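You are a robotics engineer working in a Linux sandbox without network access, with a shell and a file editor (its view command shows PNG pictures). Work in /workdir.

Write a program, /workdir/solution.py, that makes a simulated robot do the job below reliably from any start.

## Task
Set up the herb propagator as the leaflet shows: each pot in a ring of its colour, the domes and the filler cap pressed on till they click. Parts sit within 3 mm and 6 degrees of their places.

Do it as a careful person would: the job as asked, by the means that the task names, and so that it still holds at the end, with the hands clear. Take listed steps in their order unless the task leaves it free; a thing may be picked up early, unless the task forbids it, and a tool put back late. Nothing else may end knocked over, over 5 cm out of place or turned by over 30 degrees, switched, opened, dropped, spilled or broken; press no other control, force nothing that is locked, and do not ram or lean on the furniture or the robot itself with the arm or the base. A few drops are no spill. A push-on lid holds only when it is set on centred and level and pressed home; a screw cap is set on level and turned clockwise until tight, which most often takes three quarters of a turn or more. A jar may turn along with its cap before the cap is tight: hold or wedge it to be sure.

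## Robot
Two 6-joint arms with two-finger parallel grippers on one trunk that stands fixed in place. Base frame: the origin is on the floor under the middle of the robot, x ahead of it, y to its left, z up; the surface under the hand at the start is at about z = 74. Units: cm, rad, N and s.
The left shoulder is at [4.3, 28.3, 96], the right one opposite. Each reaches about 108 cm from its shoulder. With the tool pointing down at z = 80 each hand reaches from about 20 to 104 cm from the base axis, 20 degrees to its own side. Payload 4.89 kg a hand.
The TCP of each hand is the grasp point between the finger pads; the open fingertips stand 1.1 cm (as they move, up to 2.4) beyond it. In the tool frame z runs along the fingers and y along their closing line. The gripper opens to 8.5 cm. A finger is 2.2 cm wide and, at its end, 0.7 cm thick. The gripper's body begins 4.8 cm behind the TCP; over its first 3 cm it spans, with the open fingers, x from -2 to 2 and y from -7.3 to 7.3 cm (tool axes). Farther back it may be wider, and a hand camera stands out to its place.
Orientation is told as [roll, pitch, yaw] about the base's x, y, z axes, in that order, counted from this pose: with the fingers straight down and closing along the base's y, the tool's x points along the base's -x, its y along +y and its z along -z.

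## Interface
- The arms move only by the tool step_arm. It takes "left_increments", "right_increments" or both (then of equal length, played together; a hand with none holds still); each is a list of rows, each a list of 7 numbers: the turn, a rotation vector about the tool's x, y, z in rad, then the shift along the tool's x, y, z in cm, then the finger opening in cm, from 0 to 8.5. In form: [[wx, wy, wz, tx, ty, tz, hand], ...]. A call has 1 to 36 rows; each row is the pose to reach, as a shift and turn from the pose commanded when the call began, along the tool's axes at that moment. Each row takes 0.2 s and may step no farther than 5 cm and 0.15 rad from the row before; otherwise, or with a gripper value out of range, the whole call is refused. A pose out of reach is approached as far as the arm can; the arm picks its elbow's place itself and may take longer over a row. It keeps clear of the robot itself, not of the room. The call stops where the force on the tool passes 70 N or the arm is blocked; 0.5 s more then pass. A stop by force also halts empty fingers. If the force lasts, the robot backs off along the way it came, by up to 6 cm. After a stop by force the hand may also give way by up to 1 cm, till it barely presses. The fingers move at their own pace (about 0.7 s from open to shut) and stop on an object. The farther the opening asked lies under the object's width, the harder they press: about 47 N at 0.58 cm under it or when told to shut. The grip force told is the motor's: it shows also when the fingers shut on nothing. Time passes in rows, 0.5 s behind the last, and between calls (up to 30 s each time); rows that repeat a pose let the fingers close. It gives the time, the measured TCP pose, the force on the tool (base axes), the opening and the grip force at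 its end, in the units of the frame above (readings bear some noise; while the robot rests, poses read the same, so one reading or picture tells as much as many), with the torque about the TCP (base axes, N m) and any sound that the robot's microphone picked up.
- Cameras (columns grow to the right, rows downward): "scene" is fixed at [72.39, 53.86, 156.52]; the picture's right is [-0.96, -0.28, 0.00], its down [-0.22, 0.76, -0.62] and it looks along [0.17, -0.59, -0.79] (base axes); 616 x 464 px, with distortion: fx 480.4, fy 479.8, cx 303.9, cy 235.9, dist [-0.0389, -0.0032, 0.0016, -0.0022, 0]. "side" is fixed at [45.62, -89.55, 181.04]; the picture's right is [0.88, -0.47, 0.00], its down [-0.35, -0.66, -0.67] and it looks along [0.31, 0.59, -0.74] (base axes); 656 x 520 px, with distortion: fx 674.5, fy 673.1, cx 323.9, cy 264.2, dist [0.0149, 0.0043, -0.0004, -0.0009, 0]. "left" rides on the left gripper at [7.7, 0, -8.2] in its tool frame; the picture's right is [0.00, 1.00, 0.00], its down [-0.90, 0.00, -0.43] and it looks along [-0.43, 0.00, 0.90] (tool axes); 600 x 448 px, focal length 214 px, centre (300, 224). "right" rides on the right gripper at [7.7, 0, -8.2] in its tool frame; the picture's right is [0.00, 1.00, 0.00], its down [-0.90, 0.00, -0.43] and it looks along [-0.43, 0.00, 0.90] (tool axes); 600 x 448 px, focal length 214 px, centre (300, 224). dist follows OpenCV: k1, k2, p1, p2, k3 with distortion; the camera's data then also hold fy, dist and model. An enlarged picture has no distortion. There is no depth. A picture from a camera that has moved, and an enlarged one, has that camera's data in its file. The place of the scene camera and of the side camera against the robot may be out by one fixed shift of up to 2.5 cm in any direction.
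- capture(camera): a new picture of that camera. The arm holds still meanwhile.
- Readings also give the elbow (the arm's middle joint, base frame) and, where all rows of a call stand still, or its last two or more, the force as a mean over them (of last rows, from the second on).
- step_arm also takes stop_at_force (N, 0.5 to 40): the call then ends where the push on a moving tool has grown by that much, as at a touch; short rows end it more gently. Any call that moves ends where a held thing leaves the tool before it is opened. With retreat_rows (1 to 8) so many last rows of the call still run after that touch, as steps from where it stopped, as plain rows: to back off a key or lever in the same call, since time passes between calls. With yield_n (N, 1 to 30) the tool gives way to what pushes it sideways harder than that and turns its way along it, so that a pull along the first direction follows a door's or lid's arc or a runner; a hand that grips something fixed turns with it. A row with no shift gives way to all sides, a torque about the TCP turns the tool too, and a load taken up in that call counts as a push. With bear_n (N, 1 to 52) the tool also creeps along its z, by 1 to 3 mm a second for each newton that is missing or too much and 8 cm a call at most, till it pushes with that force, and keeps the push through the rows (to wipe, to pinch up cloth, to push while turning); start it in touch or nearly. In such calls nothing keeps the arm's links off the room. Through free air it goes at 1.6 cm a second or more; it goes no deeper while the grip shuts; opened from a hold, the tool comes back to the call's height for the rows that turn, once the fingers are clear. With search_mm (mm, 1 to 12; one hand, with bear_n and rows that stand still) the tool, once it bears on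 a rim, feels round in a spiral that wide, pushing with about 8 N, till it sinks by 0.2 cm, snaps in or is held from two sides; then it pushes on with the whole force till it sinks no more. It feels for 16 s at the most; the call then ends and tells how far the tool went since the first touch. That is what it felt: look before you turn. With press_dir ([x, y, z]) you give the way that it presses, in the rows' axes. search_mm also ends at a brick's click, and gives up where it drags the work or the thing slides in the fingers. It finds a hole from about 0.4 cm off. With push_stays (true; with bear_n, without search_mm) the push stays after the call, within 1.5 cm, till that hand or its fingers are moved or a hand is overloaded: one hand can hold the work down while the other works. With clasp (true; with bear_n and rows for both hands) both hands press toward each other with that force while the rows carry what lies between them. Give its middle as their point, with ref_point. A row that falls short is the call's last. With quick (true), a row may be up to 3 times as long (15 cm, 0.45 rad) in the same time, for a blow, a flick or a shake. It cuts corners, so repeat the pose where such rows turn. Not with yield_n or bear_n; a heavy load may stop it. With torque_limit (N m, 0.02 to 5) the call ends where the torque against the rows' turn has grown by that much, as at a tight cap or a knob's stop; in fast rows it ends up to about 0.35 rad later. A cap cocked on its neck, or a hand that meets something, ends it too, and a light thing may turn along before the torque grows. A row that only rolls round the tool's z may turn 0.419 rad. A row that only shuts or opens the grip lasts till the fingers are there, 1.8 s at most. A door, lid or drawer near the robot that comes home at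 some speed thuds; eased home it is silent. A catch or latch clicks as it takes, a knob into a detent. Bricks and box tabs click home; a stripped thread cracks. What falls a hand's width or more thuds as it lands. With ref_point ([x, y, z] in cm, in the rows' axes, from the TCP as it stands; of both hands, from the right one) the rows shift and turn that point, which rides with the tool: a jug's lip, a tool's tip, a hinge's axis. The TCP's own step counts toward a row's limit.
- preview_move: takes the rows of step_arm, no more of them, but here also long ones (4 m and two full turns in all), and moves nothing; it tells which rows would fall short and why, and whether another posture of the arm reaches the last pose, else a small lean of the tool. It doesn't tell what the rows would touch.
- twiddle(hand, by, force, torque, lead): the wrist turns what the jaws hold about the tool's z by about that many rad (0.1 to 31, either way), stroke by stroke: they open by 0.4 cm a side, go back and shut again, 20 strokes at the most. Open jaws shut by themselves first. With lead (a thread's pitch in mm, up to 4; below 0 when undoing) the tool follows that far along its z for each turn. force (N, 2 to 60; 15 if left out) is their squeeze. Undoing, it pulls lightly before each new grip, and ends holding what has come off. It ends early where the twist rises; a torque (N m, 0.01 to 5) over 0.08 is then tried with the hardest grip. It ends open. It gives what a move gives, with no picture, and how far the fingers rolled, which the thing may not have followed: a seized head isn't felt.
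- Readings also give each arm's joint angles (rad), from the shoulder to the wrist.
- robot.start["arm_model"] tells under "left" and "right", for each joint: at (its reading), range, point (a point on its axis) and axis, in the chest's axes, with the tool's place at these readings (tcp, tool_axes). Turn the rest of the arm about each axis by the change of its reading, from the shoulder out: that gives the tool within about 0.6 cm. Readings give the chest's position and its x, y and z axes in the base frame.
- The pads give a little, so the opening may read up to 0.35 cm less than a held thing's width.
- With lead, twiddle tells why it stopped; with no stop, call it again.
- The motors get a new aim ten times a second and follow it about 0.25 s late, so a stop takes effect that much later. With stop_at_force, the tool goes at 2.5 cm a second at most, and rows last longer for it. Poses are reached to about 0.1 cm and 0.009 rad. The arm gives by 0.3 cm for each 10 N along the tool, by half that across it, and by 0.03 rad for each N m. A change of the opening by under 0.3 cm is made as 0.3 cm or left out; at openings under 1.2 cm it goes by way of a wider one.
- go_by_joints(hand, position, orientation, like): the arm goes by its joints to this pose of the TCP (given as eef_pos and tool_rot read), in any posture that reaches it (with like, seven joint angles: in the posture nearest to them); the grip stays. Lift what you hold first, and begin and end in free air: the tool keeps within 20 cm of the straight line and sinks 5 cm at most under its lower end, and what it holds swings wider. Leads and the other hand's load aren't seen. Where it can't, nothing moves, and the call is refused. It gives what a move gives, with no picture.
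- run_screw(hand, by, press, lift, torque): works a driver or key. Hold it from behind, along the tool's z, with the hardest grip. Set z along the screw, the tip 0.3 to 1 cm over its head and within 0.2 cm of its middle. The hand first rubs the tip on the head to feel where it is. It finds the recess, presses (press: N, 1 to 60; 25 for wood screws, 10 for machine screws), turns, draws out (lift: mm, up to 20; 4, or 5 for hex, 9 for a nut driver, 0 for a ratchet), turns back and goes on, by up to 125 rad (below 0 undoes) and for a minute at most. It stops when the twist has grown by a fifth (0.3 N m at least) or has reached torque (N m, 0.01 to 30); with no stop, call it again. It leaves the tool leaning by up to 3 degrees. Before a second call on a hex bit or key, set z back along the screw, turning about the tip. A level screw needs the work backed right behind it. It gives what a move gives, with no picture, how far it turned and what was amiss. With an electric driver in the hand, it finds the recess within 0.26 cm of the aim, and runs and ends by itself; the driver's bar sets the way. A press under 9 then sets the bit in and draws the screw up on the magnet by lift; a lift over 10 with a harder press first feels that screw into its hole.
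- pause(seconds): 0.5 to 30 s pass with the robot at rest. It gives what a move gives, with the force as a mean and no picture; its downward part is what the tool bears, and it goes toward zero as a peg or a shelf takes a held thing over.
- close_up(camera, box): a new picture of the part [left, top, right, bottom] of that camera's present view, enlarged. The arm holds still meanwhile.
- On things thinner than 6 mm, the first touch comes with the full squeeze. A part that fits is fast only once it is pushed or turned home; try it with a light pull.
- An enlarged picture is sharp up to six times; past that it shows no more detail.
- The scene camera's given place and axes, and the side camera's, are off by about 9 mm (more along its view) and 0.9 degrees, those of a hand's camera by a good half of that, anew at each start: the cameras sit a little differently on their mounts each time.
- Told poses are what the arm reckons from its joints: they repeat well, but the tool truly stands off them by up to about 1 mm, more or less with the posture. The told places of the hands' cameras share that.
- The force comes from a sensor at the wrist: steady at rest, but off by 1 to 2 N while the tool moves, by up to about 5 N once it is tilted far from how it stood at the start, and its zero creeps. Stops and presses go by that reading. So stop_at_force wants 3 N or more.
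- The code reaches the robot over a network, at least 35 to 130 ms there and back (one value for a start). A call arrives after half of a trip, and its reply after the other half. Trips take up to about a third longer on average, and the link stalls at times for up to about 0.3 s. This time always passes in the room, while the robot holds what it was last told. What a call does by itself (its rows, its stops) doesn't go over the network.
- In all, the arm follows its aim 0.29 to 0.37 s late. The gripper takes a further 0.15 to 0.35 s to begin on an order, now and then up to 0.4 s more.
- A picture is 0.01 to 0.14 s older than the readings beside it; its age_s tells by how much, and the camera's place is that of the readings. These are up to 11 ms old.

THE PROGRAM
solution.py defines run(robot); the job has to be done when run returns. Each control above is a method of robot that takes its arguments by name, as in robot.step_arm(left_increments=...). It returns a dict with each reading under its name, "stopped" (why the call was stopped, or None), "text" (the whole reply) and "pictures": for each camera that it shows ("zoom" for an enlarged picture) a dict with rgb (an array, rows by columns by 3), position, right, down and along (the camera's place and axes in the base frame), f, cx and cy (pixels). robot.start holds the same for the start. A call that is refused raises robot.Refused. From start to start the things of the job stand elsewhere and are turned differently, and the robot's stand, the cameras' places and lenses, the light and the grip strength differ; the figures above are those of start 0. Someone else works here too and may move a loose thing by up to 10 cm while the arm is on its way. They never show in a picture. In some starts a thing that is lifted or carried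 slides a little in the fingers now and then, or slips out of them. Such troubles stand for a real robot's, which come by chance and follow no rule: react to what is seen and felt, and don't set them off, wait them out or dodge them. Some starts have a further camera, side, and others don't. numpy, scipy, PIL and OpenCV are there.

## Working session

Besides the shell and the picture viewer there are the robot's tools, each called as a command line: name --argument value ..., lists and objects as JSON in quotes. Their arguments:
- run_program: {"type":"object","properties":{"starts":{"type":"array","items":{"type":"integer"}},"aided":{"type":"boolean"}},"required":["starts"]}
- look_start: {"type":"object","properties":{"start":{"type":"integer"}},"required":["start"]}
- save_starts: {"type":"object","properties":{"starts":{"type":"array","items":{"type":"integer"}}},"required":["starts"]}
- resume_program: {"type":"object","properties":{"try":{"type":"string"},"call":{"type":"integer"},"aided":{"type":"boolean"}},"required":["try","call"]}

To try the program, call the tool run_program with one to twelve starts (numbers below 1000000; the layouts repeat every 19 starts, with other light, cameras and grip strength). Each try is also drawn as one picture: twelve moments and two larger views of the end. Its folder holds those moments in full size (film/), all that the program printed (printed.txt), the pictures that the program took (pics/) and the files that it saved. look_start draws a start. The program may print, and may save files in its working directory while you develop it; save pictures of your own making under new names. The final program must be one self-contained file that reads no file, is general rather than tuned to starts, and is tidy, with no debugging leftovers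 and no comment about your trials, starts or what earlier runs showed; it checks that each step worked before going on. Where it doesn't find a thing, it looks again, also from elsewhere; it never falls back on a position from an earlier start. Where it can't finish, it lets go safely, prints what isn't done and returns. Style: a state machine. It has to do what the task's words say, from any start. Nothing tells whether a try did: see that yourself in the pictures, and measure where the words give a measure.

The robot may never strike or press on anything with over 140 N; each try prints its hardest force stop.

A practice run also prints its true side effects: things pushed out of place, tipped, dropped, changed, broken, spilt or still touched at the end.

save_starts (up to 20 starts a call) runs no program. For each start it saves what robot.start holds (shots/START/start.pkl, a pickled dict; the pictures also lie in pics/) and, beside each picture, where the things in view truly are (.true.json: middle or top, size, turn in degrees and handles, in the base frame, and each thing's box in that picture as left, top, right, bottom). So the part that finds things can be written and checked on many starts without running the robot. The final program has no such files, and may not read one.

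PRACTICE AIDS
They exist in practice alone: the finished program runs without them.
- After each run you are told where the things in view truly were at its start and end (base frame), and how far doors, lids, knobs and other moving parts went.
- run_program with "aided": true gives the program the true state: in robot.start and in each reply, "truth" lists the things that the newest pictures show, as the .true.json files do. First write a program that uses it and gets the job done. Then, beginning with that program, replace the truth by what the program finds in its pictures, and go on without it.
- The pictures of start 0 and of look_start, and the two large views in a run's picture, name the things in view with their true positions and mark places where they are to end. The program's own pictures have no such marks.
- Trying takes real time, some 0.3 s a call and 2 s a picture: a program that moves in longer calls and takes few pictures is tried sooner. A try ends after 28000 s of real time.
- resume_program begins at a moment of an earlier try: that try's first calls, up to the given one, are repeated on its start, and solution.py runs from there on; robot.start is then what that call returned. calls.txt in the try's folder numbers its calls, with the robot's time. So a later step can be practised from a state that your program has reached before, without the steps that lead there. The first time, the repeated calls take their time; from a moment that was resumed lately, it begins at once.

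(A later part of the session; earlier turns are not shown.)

run_program --starts '[73,74,75,76,77,78,79,80,81,82,83,84]' --aided false

```text
start 73: the program ran to its end; ended at 572 s after 360 calls; force stops 0; side effects: none; picture: runs/035_start73/film.png
truly, at the start (base frame, cm): propagator trough middle [85.0, -3.0, 76.1], turned -90.0 degrees; gauge tube middle [83.0, 19.3, 78.2], turned -90.0 degrees; red-tipped float middle [76.0, 19.3, 79.3], turned -90.0 degrees; pot deck middle [88.5, 32.5, 75.8], turned 0.0 degrees; orange basil pot middle [85.5, -48.9, 76.7], turned -96.0 degrees; orange basil pot middle [91.3, -33.5, 77.1], turned -90.0 degrees; yellow parsley pot middle [91.3, -42.1, 77.1], turned -90.0 degrees; yellow parsley pot middle [109.2, -32.5, 76.7], turned -135.0 degrees; purple chive pot middle [101.3, -44.9, 77.1], turned -162.0 degrees; purple chive pot middle [91.3, -24.9, 77.1], turned -90.0 degrees; clear dome middle [83.7, -24.9, 76.8], turned -90.0 degrees; clear dome middle [83.7, -33.5, 76.8], turned -90.0 degrees; blue filler cap middle [90.0, 19.3, 75.6], turned -90.0 degrees; clear dome middle [83.7, -42.1, 76.8], turned -90.0 degrees; clear dome middle [76.1, -24.9, 76.8], turned -90.0 degrees; clear dome middle [76.1, -33.5, 76.8], turned -90.0 degrees
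truly, at the end (base frame, cm): propagator trough middle [85.1, -2.9, 76.1], turned -90.0 degrees; gauge tube middle [88.7, -14.7, 78.4], turned -110.0 degrees; red-tipped float middle [88.7, -14.7, 79.3], turned -115.0 degrees; pot deck middle [85.2, -2.9, 78.8], turned -90.0 degrees; orange basil pot middle [88.8, 7.5, 77.5], turned -94.0 degrees; orange basil pot middle [81.6, 7.5, 77.5], turned -60.0 degrees; yellow parsley pot middle [88.8, -0.1, 77.5], turned -65.0 degrees; yellow parsley pot middle [81.6, -0.1, 77.5], turned -115.0 degrees; purple chive pot middle [81.6, -7.7, 77.5], turned -132.0 degrees; purple chive pot middle [88.8, -7.7, 77.5], turned 156.0 degrees; clear dome middle [81.6, -7.7, 82.0], turned -172.0 degrees; clear dome middle [81.6, -0.1, 82.0], turned -107.0 degrees; blue filler cap middle [81.6, -14.7, 78.2], turned 155.0 degrees; clear dome middle [88.8, -7.7, 82.0], turned -101.0 degrees; clear dome middle [81.6, 7.5, 82.0], turned -68.0 degrees; clear dome middle [88.8, -0.1, 82.0], turned -52.0 degrees
The propagator is set up.

start 74: the program ran to its end; ended at 868 s after 495 calls; force stops 0; side effects: none; picture: runs/035_start74/film.png
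truly, at the start (base frame, cm): propagator trough middle [83.2, 7.1, 76.1], turned -87.0 degrees; gauge tube middle [83.0, 29.3, 78.2], turned -90.0 degrees; red-tipped float middle [76.0, 29.3, 79.3], turned -90.0 degrees; pot deck middle [88.5, 42.5, 75.8], turned 0.0 degrees; orange basil pot middle [96.2, -25.7, 77.1], turned -135.0 degrees; orange basil pot middle [108.1, -18.8, 76.7], turned -96.0 degrees; yellow parsley pot middle [111.3, -38.0, 76.7], turned -43.0 degrees; yellow parsley pot middle [110.3, -26.9, 76.7], turned -156.0 degrees; purple chive pot middle [93.7, -33.5, 77.1], turned -38.0 degrees; purple chive pot middle [90.4, -15.9, 77.1], turned -91.0 degrees; clear dome middle [82.8, -15.7, 76.8], turned -91.0 degrees; clear dome middle [82.6, -24.3, 76.8], turned -91.0 degrees; blue filler cap middle [90.0, 29.3, 75.6], turned -90.0 degrees; clear dome middle [82.5, -32.9, 76.8], turned -91.0 degrees; clear dome middle [75.2, -15.6, 76.8], turned -91.0 degrees; clear dome middle [75.0, -24.2, 76.8], turned -91.0 degrees
truly, at the end (base frame, cm): propagator trough middle [81.7, 9.8, 76.1], turned -90.0 degrees; gauge tube middle [85.2, -2.1, 78.4], turned -168.0 degrees; red-tipped float middle [85.2, -2.1, 79.3], turned -173.0 degrees; pot deck middle [81.7, 9.8, 78.8], turned -90.0 degrees; orange basil pot middle [85.3, 20.2, 77.5], turned -6.0 degrees; orange basil pot middle [78.1, 20.1, 77.5], turned -45.0 degrees; yellow parsley pot middle [78.0, 12.5, 77.5], turned -33.0 degrees; yellow parsley pot middle [85.3, 12.6, 77.5], turned 37.0 degrees; purple chive pot middle [85.3, 5.1, 77.5], turned 103.0 degrees; purple chive pot middle [78.1, 5.0, 77.5], turned -145.0 degrees; clear dome middle [78.1, 5.0, 82.0], turned -77.0 degrees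; clear dome middle [78.0, 12.5, 82.0], turned -39.0 degrees; blue filler cap middle [78.1, -2.0, 78.2], turned 130.0 degrees; clear dome middle [85.3, 5.1, 82.0], turned -36.0 degrees; clear dome middle [78.1, 20.1, 82.0], turned -64.0 degrees; clear dome middle [85.3, 12.6, 82.0], turned -65.0 degrees
The propagator is set up.

start 75: the program ran to its end; ended at 646 s after 397 calls; force stops 0; side effects: none; picture: runs/035_start75/film.png
truly, at the start (base frame, cm): propagator trough middle [85.0, 2.0, 76.1], turned -90.0 degrees; gauge tube middle [82.4, 25.3, 78.2], turned -87.0 degrees; red-tipped float middle [75.4, 24.9, 79.3], turned -87.0 degrees; pot deck middle [87.1, 38.8, 75.8], turned 3.0 degrees; orange basil pot middle [111.5, -33.1, 76.7], turned -64.0 degrees; orange basil pot middle [91.3, -28.5, 77.1], turned -90.0 degrees; yellow parsley pot middle [92.3, -39.9, 77.1], turned 122.0 degrees; yellow parsley pot middle [100.5, -38.6, 77.1], turned -85.0 degrees; purple chive pot middle [99.6, -31.4, 77.1], turned -115.0 degrees; purple chive pot middle [91.3, -19.9, 77.1], turned -90.0 degrees; clear dome middle [83.7, -19.9, 76.8], turned -90.0 degrees; clear dome middle [83.7, -28.5, 76.8], turned -90.0 degrees; blue filler cap middle [89.4, 25.7, 75.6], turned -87.0 degrees; clear dome middle [83.7, -37.1, 76.8], turned -90.0 degrees; clear dome middle [76.1, -19.9, 76.8], turned -90.0 degrees; clear dome middle [76.1, -28.5, 76.8], turned -90.0 degrees
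truly, at the end (base frame, cm): propagator trough middle [85.0, 1.9, 76.1], turned -89.0 degrees; gauge tube middle [88.8, -9.9, 78.4], turned -111.0 degrees; red-tipped float middle [88.7, -9.9, 79.3], turned -116.0 degrees; pot deck middle [85.1, 1.8, 78.8], turned -89.0 degrees; orange basil pot middle [81.3, 12.3, 77.5], turned -79.0 degrees; orange basil pot middle [88.5, 12.3, 77.5], turned -54.0 degrees; yellow parsley pot middle [88.6, 4.7, 77.5], turned 143.0 degrees; yellow parsley pot middle [81.5, 4.6, 77.5], turned -84.0 degrees; purple chive pot middle [81.4, -3.0, 77.5], turned -100.0 degrees; purple chive pot middle [88.7, -2.9, 77.5], turned -38.0 degrees; clear dome middle [81.4, -3.0, 82.0], turned -73.0 degrees; clear dome middle [81.5, 4.6, 82.0], turned -70.0 degrees; blue filler cap middle [81.6, -10.0, 78.2], turned -82.0 degrees; clear dome middle [88.7, -2.9, 82.0], turned -102.0 degrees; clear dome middle [81.3, 12.3, 82.0], turned -67.0 degrees; clear dome middle [88.6, 4.7, 82.0], turned -45.0 degrees
The propagator is set up.

start 76: the program ran to its end; ended at 588 s after 368 calls; force stops 0; side effects: none; picture: runs/035_start76/film.png
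truly, at the start (base frame, cm): propagator trough middle [85.0, -8.0, 76.1], turned -90.0 degrees; gauge tube middle [83.0, 15.9, 78.2], turned -89.0 degrees; red-tipped float middle [76.0, 15.8, 79.3], turned -89.0 degrees; pot deck middle [88.3, 29.1, 75.8], turned 1.0 degrees; orange basil pot middle [110.2, -34.0, 76.7], turned -14.0 degrees; orange basil pot middle [85.2, -54.0, 76.7], turned -3.0 degrees; yellow parsley pot middle [106.3, -43.3, 76.7], turned -160.0 degrees; yellow parsley pot middle [99.2, -34.1, 77.1], turned -7.0 degrees; purple chive pot middle [95.5, -48.4, 77.1], turned 31.0 degrees; purple chive pot middle [91.3, -29.9, 77.1], turned -90.0 degrees; clear dome middle [83.7, -29.9, 76.8], turned -90.0 degrees; clear dome middle [83.7, -38.5, 76.8], turned -90.0 degrees; blue filler cap middle [90.0, 16.0, 75.6], turned -89.0 degrees; clear dome middle [83.7, -47.1, 76.8], turned -90.0 degrees; clear dome middle [76.1, -29.9, 76.8], turned -90.0 degrees; clear dome middle [76.1, -38.5, 76.8], turned -90.0 degrees
truly, at the end (base frame, cm): propagator trough middle [85.1, -8.0, 76.1], turned -90.0 degrees; gauge tube middle [88.8, -19.8, 78.4], turned -114.0 degrees; red-tipped float middle [88.7, -19.8, 79.3], turned -114.0 degrees; pot deck middle [85.2, -8.0, 78.8], turned -90.0 degrees; orange basil pot middle [81.6, 2.4, 77.5], turned -34.0 degrees; orange basil pot middle [88.8, 2.4, 77.5], turned -4.0 degrees; yellow parsley pot middle [81.6, -5.1, 77.5], turned -150.0 degrees; yellow parsley pot middle [88.8, -5.1, 77.5], turned 13.0 degrees; purple chive pot middle [81.6, -12.7, 77.5], turned 76.0 degrees; purple chive pot middle [88.8, -12.7, 77.5], turned -75.0 degrees; clear dome middle [81.6, -12.7, 82.0], turned -80.0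 degrees; clear dome middle [81.6, 2.4, 82.0], turned -99.0 degrees; blue filler cap middle [81.6, -19.8, 78.2], turned -69.0 degrees; clear dome middle [81.6, -5.1, 82.0], turned 0.0 degrees; clear dome middle [88.8, -12.7, 82.0], turned -56.0 degrees; clear dome middle [88.8, 2.4, 82.0], turned -22.0 degrees
The propagator is set up.

start 77: the program ran to its end; ended at 594 s after 360 calls; force stops 0; side effects: none; picture: runs/035_start77/film.png
truly, at the start (base frame, cm): propagator trough middle [83.0, -3.2, 76.1], turned -90.0 degrees; gauge tube middle [83.0, 19.3, 78.2], turned -90.0 degrees; red-tipped float middle [76.0, 19.3, 79.3], turned -90.0 degrees; pot deck middle [88.5, 32.5, 75.8], turned 0.0 degrees; orange basil pot middle [102.0, -33.2, 77.1], turned -27.0 degrees; orange basil pot middle [91.3, -33.5, 77.1], turned -90.0 degrees; yellow parsley pot middle [94.2, -41.1, 77.1], turned -119.0 degrees; yellow parsley pot middle [98.9, -24.9, 77.1], turned -90.0 degrees; purple chive pot middle [107.5, -49.5, 76.7], turned 66.0 degrees; purple chive pot middle [84.6, -49.4, 76.7], turned 55.0 degrees; clear dome middle [83.7, -24.9, 76.8], turned -90.0 degrees; clear dome middle [83.7, -33.5, 76.8], turned -90.0 degrees; blue filler cap middle [90.0, 19.3, 75.6], turned -90.0 degrees; clear dome middle [83.7, -42.1, 76.8], turned -90.0 degrees; clear dome middle [76.1, -24.9, 76.8], turned -90.0 degrees; clear dome middle [76.1, -33.5, 76.8], turned -90.0 degrees
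truly, at the end (base frame, cm): propagator trough middle [83.1, -3.2, 76.1], turned -90.0 degrees; gauge tube middle [86.8, -15.0, 78.4], turned -115.0 degrees; red-tipped float middle [86.8, -15.0, 79.3], turned -115.0 degrees; pot deck middle [83.1, -3.2, 78.8], turned -90.0 degrees; orange basil pot middle [79.4, 7.2, 77.5], turned -1.0 degrees; orange basil pot middle [86.7, 7.2, 77.5], turned -129.0 degrees; yellow parsley pot middle [86.7, -0.4, 77.5], turned -93.0 degrees; yellow parsley pot middle [79.5, -0.5, 77.5], turned 15.0 degrees; purple chive pot middle [79.5, -8.1, 77.5], turned 91.0 degrees; purple chive pot middle [86.7, -8.0, 77.5], turned 96.0 degrees; clear dome middle [79.5, -8.1, 82.0], turned -137.0 degrees; clear dome middle [79.5, -0.5, 82.0], turned -9.0 degrees; blue filler cap middle [79.6, -15.0, 78.2], turned 151.0 degrees; clear dome middle [86.7, -8.0, 82.0], turned -66.0 degrees; clear dome middle [79.4, 7.2, 82.0], turned -69.0 degrees; clear dome middle [86.7, -0.4, 82.0], turned -66.0 degrees
The propagator is set up.

start 78: the program ran to its end; ended at 593 s after 368 calls; force stops 0; side effects: none; picture: runs/035_start78/film.png
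truly, at the start (base frame, cm): propagator trough middle [82.8, 6.9, 76.1], turned -92.0 degrees; gauge tube middle [83.0, 30.6, 78.2], turned -89.0 degrees; red-tipped float middle [76.0, 30.5, 79.3], turned -89.0 degrees; pot deck middle [88.3, 43.9, 75.8], turned 1.0 degrees; orange basil pot middle [102.3, -26.9, 77.1], turned 92.0 degrees; orange basil pot middle [111.3, -34.6, 76.7], turned -55.0 degrees; yellow parsley pot middle [94.1, -38.9, 76.7], turned 44.0 degrees; yellow parsley pot middle [98.9, -14.9, 77.1], turned -90.0 degrees; purple chive pot middle [109.8, -22.1, 76.7], turned -7.0 degrees; purple chive pot middle [91.3, -14.9, 77.1], turned -90.0 degrees; clear dome middle [83.7, -14.9, 76.8], turned -90.0 degrees; clear dome middle [83.7, -23.5, 76.8], turned -90.0 degrees; blue filler cap middle [90.0, 30.7, 75.6], turned -89.0 degrees; clear dome middle [83.7, -32.1, 76.8], turned -90.0 degrees; clear dome middle [76.1, -14.9, 76.8], turned -90.0 degrees; clear dome middle [76.1, -23.5, 76.8], turned -90.0 degrees
truly, at the end (base frame, cm): propagator trough middle [82.8, 7.0, 76.1], turned -93.0 degrees; gauge tube middle [85.8, -5.1, 78.4], turned -113.0 degrees; red-tipped float middle [85.8, -5.2, 79.3], turned -113.0 degrees; pot deck middle [82.8, 6.9, 78.8], turned -93.0 degrees; orange basil pot middle [87.0, 17.1, 77.5], turned 120.0 degrees; orange basil pot middle [79.8, 17.4, 77.5], turned 8.0 degrees; yellow parsley pot middle [86.6, 9.6, 77.5], turned 77.0 degrees; yellow parsley pot middle [79.5, 9.9, 77.5], turned -64.0 degrees; purple chive pot middle [79.1, 2.4, 77.5], turned 31.0 degrees; purple chive pot middle [86.2, 1.9, 77.5], turned -58.0 degrees; clear dome middle [79.1, 2.4, 82.0], turned -77.0 degrees; clear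 dome middle [79.5, 9.9, 82.0], turned 51.0 degrees; blue filler cap middle [78.6, -4.7, 78.2], turned -47.0 degrees; clear dome middle [86.2, 1.9, 82.0], turned -26.0 degrees; clear dome middle [79.8, 17.4, 82.0], turned -67.0 degrees; clear dome middle [86.6, 9.6, 82.0], turned -57.0 degrees
The propagator is set up.

start 79: the program ran to its end; ended at 765 s after 431 calls; force stops 0; side effects: pp pot4 on the floor; picture: runs/035_start79/film.png
truly, at the start (base frame, cm): propagator trough middle [82.7, -3.4, 76.1], turned -87.0 degrees; gauge tube middle [82.7, 19.5, 78.2], turned -88.0 degrees; red-tipped float middle [75.7, 19.3, 79.3], turned -88.0 degrees; pot deck middle [87.8, 32.9, 75.8], turned 2.0 degrees; orange basil pot middle [90.3, -44.8, 77.1], turned -6.0 degrees; orange basil pot middle [91.3, -33.5, 77.1], turned -90.0 degrees; yellow parsley pot middle [111.1, -29.8, 76.7], turned -138.0 degrees; yellow parsley pot middle [108.2, -42.7, 76.7], turned -145.0 degrees; purple chive pot middle [108.2, -50.6, 76.7], turned -10.0 degrees; purple chive pot middle [91.3, -24.9, 77.1], turned -90.0 degrees; clear dome middle [83.7, -24.9, 76.8], turned -90.0 degrees; clear dome middle [83.7, -33.5, 76.8], turned -90.0 degrees; blue filler cap middle [89.7, 19.7, 75.6], turned -88.0 degrees; clear dome middle [83.7, -42.1, 76.8], turned -90.0 degrees; clear dome middle [76.1, -24.9, 76.8], turned -90.0 degrees; clear dome middle [76.1, -33.5, 76.8], turned -90.0 degrees
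truly, at the end (base frame, cm): propagator trough middle [82.7, -3.4, 76.1], turned -87.0 degrees; gauge tube middle [87.1, -14.9, 78.4], turned -110.0 degrees; red-tipped float middle [87.0, -14.8, 79.3], turned -110.0 degrees; pot deck middle [82.8, -3.3, 78.8], turned -87.0 degrees; orange basil pot middle [85.8, 7.2, 77.5], turned 27.0 degrees; orange basil pot middle [78.6, 6.8, 77.5], turned -62.0 degrees; yellow parsley pot middle [119.3, -8.4, 76.2], turned -2.0 degrees; yellow parsley pot middle [86.3, -0.3, 77.5], turned -92.0 degrees; purple chive pot middle [138.0, -151.4, 2.2], turned 62.0 degrees; purple chive pot middle [86.7, -7.9, 77.5], turned -42.0 degrees; clear dome middle [83.7, -24.9, 76.8], turned -90.0 degrees; clear dome middle [83.7, -33.5, 76.8], turned -90.0 degrees; blue filler cap middle [79.9, -15.3, 78.2], turned -80.0 degrees; clear dome middle [78.6, 6.8, 82.0], turned -58.0 degrees; clear dome middle [86.7, -7.9, 82.0], turned -26.0 degrees; clear dome middle [86.3, -0.3, 82.0], turned -65.0 degrees
Not done: yellow pot in the front yellow ring; purple pot in the front purple ring; dome on the pot in the front yellow ring; dome on the pot in the front purple ring

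start 80: the program ran to its end; ended at 580 s after 358 calls; force stops 0; side effects: none; picture: runs/035_start80/film.png
truly, at the start (base frame, cm): propagator trough middle [84.8, -13.1, 76.1], turned -87.0 degrees; gauge tube middle [83.0, 9.3, 78.2], turned -90.0 degrees; red-tipped float middle [76.0, 9.3, 79.3], turned -90.0 degrees; pot deck middle [88.5, 22.5, 75.8], turned 0.0 degrees; orange basil pot middle [100.2, -38.7, 77.1], turned 169.0 degrees; orange basil pot middle [110.9, -48.0, 76.7], turned 57.0 degrees; yellow parsley pot middle [91.3, -52.1, 77.1], turned -90.0 degrees; yellow parsley pot middle [111.0, -39.2, 76.7], turned -174.0 degrees; purple chive pot middle [84.9, -59.5, 76.7], turned -104.0 degrees; purple chive pot middle [90.9, -44.5, 77.1], turned -140.0 degrees; clear dome middle [83.7, -34.9, 76.8], turned -90.0 degrees; clear dome middle [83.7, -43.5, 76.8], turned -90.0 degrees; blue filler cap middle [90.0, 9.3, 75.6], turned -90.0 degrees; clear dome middle [83.7, -52.1, 76.8], turned -90.0 degrees; clear dome middle [76.1, -34.9, 76.8], turned -90.0 degrees; clear dome middle [76.1, -43.5, 76.8], turned -90.0 degrees
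truly, at the end (base frame, cm): propagator trough middle [84.8, -13.0, 76.1], turned -87.0 degrees; gauge tube middle [89.1, -24.5, 78.4], turned -116.0 degrees; red-tipped float middle [89.1, -24.5, 79.3], turned -117.0 degrees; pot deck middle [84.9, -12.9, 78.8], turned -87.0 degrees; orange basil pot middle [87.9, -2.3, 77.5], turned -163.0 degrees; orange basil pot middle [80.8, -2.7, 77.5], turned 45.0 degrees; yellow parsley pot middle [88.4, -9.9, 77.5], turned -141.0 degrees; yellow parsley pot middle [81.2, -10.3, 77.5], turned 159.0 degrees; purple chive pot middle [88.8, -17.5, 77.5], turned -67.0 degrees; purple chive pot middle [81.7, -17.9, 77.5], turned 135.0 degrees; clear dome middle [81.2, -10.3, 82.0], turned -24.0 degrees; clear dome middle [80.8, -2.7, 82.0], turned -71.0 degrees; blue filler cap middle [82.0, -24.9, 78.2], turned 163.0 degrees; clear dome middle [81.7, -17.9, 82.0], turned -116.0 degrees; clear dome middle [88.4, -9.9, 82.0], turned -139.0 degrees; clear dome middle [87.9, -2.3, 82.0], turned -60.0 degrees
The propagator is set up.

start 81: the program ran to its end; ended at 615 s after 361 calls; force stops 0; side effects: none; picture: runs/035_start81/film.png
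truly, at the start (base frame, cm): propagator trough middle [85.0, -3.0, 76.1], turned -90.0 degrees; gauge tube middle [83.0, 19.3, 78.2], turned -90.0 degrees; red-tipped float middle [76.0, 19.3, 79.3], turned -90.0 degrees; pot deck middle [88.5, 32.5, 75.8], turned 0.0 degrees; orange basil pot middle [111.9, -46.1, 76.7], turned 177.0 degrees; orange basil pot middle [95.9, -32.6, 77.1], turned -80.0 degrees; yellow parsley pot middle [90.9, -40.3, 77.1], turned 5.0 degrees; yellow parsley pot middle [106.5, -36.1, 76.7], turned 80.0 degrees; purple chive pot middle [98.9, -42.1, 77.1], turned -90.0 degrees; purple chive pot middle [91.3, -24.9, 77.1], turned -90.0 degrees; clear dome middle [83.7, -24.9, 76.8], turned -90.0 degrees; clear dome middle [83.7, -33.5, 76.8], turned -90.0 degrees; blue filler cap middle [90.0, 19.3, 75.6], turned -90.0 degrees; clear dome middle [83.7, -42.1, 76.8], turned -90.0 degrees; clear dome middle [76.1, -24.9, 76.8], turned -90.0 degrees; clear dome middle [76.1, -33.5, 76.8], turned -90.0 degrees
truly, at the end (base frame, cm): propagator trough middle [85.0, -3.0, 76.1], turned -90.0 degrees; gauge tube middle [88.7, -14.7, 78.4], turned -111.0 degrees; red-tipped float middle [88.7, -14.7, 79.3], turned -115.0 degrees; pot deck middle [85.1, -2.9, 78.8], turned -90.0 degrees; orange basil pot middle [81.5, 7.5, 77.5], turned 162.0 degrees; orange basil pot middle [88.7, 7.5, 77.5], turned 30.0 degrees; yellow parsley pot middle [88.7, -0.1, 77.5], turned 20.0 degrees; yellow parsley pot middle [81.5, -0.1, 77.5], turned 45.0 degrees; purple chive pot middle [81.5, -7.7, 77.5], turned -65.0 degrees; purple chive pot middle [88.7, -7.8, 77.5], turned -61.0 degrees; clear dome middle [81.5, -7.7, 82.0], turned 146.0 degrees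; clear dome middle [81.5, -0.1, 82.0], turned -107.0 degrees; blue filler cap middle [81.4, -14.7, 78.2], turned 145.0 degrees; clear dome middle [88.7, -7.8, 82.0], turned -104.0 degrees; clear dome middle [81.5, 7.5, 82.0], turned -68.0 degrees; clear dome middle [88.7, -0.1, 82.0], turned -46.0 degrees
The propagator is set up.

start 82: the program ran to its end; ended at 976 s after 490 calls; force stops 0; side effects: none; picture: runs/035_start82/film.png
truly, at the start (base frame, cm): propagator trough middle [84.4, -2.9, 76.1], turned -89.0 degrees; gauge tube middle [83.0, 19.3, 78.2], turned -90.0 degrees; red-tipped float middle [76.0, 19.3, 79.3], turned -90.0 degrees; pot deck middle [88.5, 32.5, 75.8], turned 0.0 degrees; orange basil pot middle [102.3, -34.5, 77.1], turned -68.0 degrees; orange basil pot middle [95.4, -31.0, 77.1], turned 179.0 degrees; yellow parsley pot middle [91.3, -42.1, 77.1], turned -90.0 degrees; yellow parsley pot middle [98.9, -24.9, 77.1], turned -90.0 degrees; purple chive pot middle [94.5, -49.6, 76.7], turned 91.0 degrees; purple chive pot middle [91.3, -24.9, 77.1], turned -90.0 degrees; clear dome middle [83.7, -24.9, 76.8], turned -90.0 degrees; clear dome middle [83.7, -33.5, 76.8], turned -90.0 degrees; blue filler cap middle [90.0, 19.3, 75.6], turned -90.0 degrees; clear dome middle [83.7, -42.1, 76.8], turned -90.0 degrees; clear dome middle [76.1, -24.9, 76.8], turned -90.0 degrees; clear dome middle [76.1, -33.5, 76.8], turned -90.0 degrees
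truly, at the end (base frame, cm): propagator trough middle [84.4, -2.9, 76.1], turned -89.0 degrees; gauge tube middle [88.1, -14.6, 78.4], turned -114.0 degrees; red-tipped float middle [88.1, -14.6, 79.3], turned -85.0 degrees; pot deck middle [84.5, -2.9, 78.8], turned -89.0 degrees; orange basil pot middle [119.3, -37.1, 76.2], turned -53.0 degrees; orange basil pot middle [87.9, 7.6, 77.5], turned -160.0 degrees; yellow parsley pot middle [88.1, 0.0, 77.5], turned -65.0 degrees; yellow parsley pot middle [80.8, -0.1, 77.5], turned 15.0 degrees; purple chive pot middle [81.0, -7.7, 77.5], turned 123.0 degrees; purple chive pot middle [88.1, -7.7, 77.5], turned -74.0 degrees; clear dome middle [83.7, -24.9, 76.8], turned -90.0 degrees; clear dome middle [81.0, -7.7, 82.0], turned -74.0 degrees; blue filler cap middle [81.0, -14.7, 78.2], turned 151.0 degrees; clear dome middle [80.8, -0.1, 82.0], turned 19.0 degrees; clear dome middle [88.1, -7.7, 82.0], turned -61.0 degrees; clear dome middle [88.1, 0.0, 82.0], turned -68.0 degrees
Not done: orange pot in the front orange ring; dome on the pot in the front orange ring

start 83: the program ran to its end; ended at 624 s after 360 calls; force stops 0; side effects: none; picture: runs/035_start83/film.png
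truly, at the start (base frame, cm): propagator trough middle [83.3, -3.3, 76.1], turned -88.0 degrees; gauge tube middle [82.8, 19.9, 78.2], turned -86.0 degrees; red-tipped float middle [75.8, 19.5, 79.3], turned -86.0 degrees; pot deck middle [87.4, 33.4, 75.8], turned 4.0 degrees; orange basil pot middle [108.4, -24.5, 76.7], turned 145.0 degrees; orange basil pot middle [92.5, -35.0, 77.1], turned 1.0 degrees; yellow parsley pot middle [98.1, -49.4, 76.7], turned 126.0 degrees; yellow parsley pot middle [98.9, -24.9, 77.1], turned -90.0 degrees; purple chive pot middle [106.9, -48.8, 76.7], turned -176.0 degrees; purple chive pot middle [91.3, -24.9, 77.1], turned -90.0 degrees; clear dome middle [83.7, -24.9, 76.8], turned -90.0 degrees; clear dome middle [83.7, -33.5, 76.8], turned -90.0 degrees; blue filler cap middle [89.7, 20.4, 75.6], turned -86.0 degrees; clear dome middle [83.7, -42.1, 76.8], turned -90.0 degrees; clear dome middle [76.1, -24.9, 76.8], turned -90.0 degrees; clear dome middle [76.1, -33.5, 76.8], turned -90.0 degrees
truly, at the end (base frame, cm): propagator trough middle [83.4, -3.4, 76.1], turned -88.0 degrees; gauge tube middle [87.3, -15.1, 78.4], turned -109.0 degrees; red-tipped float middle [87.3, -15.1, 79.3], turned -109.0 degrees; pot deck middle [83.4, -3.5, 78.8], turned -88.0 degrees; orange basil pot middle [79.5, 6.7, 77.5], turned 168.0 degrees; orange basil pot middle [86.7, 7.0, 77.5], turned 29.0 degrees; yellow parsley pot middle [87.0, -0.6, 77.5], turned 159.0 degrees; yellow parsley pot middle [79.8, -0.8, 77.5], turned -73.0 degrees; purple chive pot middle [80.1, -8.4, 77.5], turned -148.0 degrees; purple chive pot middle [87.2, -8.2, 77.5], turned -174.0 degrees; clear dome middle [80.1, -8.4, 82.0], turned -82.0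 degrees; clear dome middle [79.8, -0.8, 82.0], turned -28.0 degrees; blue filler cap middle [80.2, -15.4, 78.2], turned -74.0 degrees; clear dome middle [87.2, -8.2, 82.0], turned -57.0 degrees; clear dome middle [79.5, 6.7, 82.0], turned -69.0 degrees; clear dome middle [87.0, -0.6, 82.0], turned 25.0 degrees
The propagator is set up.

start 84: the program ran to its end; ended at 589 s after 361 calls; force stops 0; side effects: none; picture: runs/035_start84/film.png
truly, at the start (base frame, cm): propagator trough middle [85.0, -3.0, 76.1], turned -90.0 degrees; gauge tube middle [83.0, 19.3, 78.2], turned -90.0 degrees; red-tipped float middle [76.0, 19.3, 79.3], turned -90.0 degrees; pot deck middle [88.5, 32.5, 75.8], turned 0.0 degrees; orange basil pot middle [97.5, -29.3, 77.1], turned 133.0 degrees; orange basil pot middle [90.2, -35.5, 77.1], turned -91.0 degrees; yellow parsley pot middle [91.8, -42.2, 77.1], turned -99.0 degrees; yellow parsley pot middle [110.2, -30.8, 76.7], turned -82.0 degrees; purple chive pot middle [100.9, -46.9, 77.1], turned 89.0 degrees; purple chive pot middle [90.4, -26.9, 77.1], turned -91.0 degrees; clear dome middle [82.8, -26.7, 76.8], turned -91.0 degrees; clear dome middle [82.6, -35.3, 76.8], turned -91.0 degrees; blue filler cap middle [90.0, 19.3, 75.6], turned -90.0 degrees; clear dome middle [82.4, -43.9, 76.8], turned -91.0 degrees; clear dome middle [75.2, -26.5, 76.8], turned -91.0 degrees; clear dome middle [75.0, -35.1, 76.8], turned -91.0 degrees
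truly, at the end (base frame, cm): propagator trough middle [85.1, -3.0, 76.1], turned -90.0 degrees; gauge tube middle [88.7, -14.8, 78.4], turned -109.0 degrees; red-tipped float middle [88.7, -14.8, 79.3], turned -115.0 degrees; pot deck middle [85.1, -3.0, 78.8], turned -90.0 degrees; orange basil pot middle [81.5, 7.4, 77.5], turned 158.0 degrees; orange basil pot middle [88.7, 7.4, 77.5], turned -126.0 degrees; yellow parsley pot middle [88.7, -0.2, 77.5], turned -69.0 degrees; yellow parsley pot middle [81.6, -0.3, 77.5], turned -61.0 degrees; purple chive pot middle [81.6, -7.9, 77.5], turned 114.0 degrees; purple chive pot middle [88.8, -7.8, 77.5], turned -36.0 degrees; clear dome middle [81.6, -7.9, 82.0], turned -81.0 degrees; clear dome middle [81.6, -0.3, 82.0], turned -70.0 degrees; blue filler cap middle [81.6, -14.8, 78.2], turned 145.0 degrees; clear dome middle [88.8, -7.8, 82.0], turned -71.0 degrees; clear dome middle [81.5, 7.4, 82.0], turned -71.0 degrees; clear dome middle [88.7, -0.2, 82.0], turned -46.0 degrees
The propagator is set up.
```

```bash
cd /workdir && ls runs | tail -30 && wc -l src/*.py solution.py
```

```text
032_start48
032_start50
032_start51
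032_start61
032_start72
032_start90210
033_start40
033_start42
033_start46
033_start57
033_start61
033_start66
034_start41
034_start42
034_start43
034_start44
034_start45
034_start47
035_start73
035_start74
035_start75
035_start76
035_start77
035_start78
035_start79
035_start80
035_start81
035_start82
035_start83
035_start84
   666 src/a_vision.py
   358 src/b_arm.py
   889 src/c_job.py
   126 src/dev.py
    16 src/exp_lib.py
  1913 solution.py
  3968 total
```

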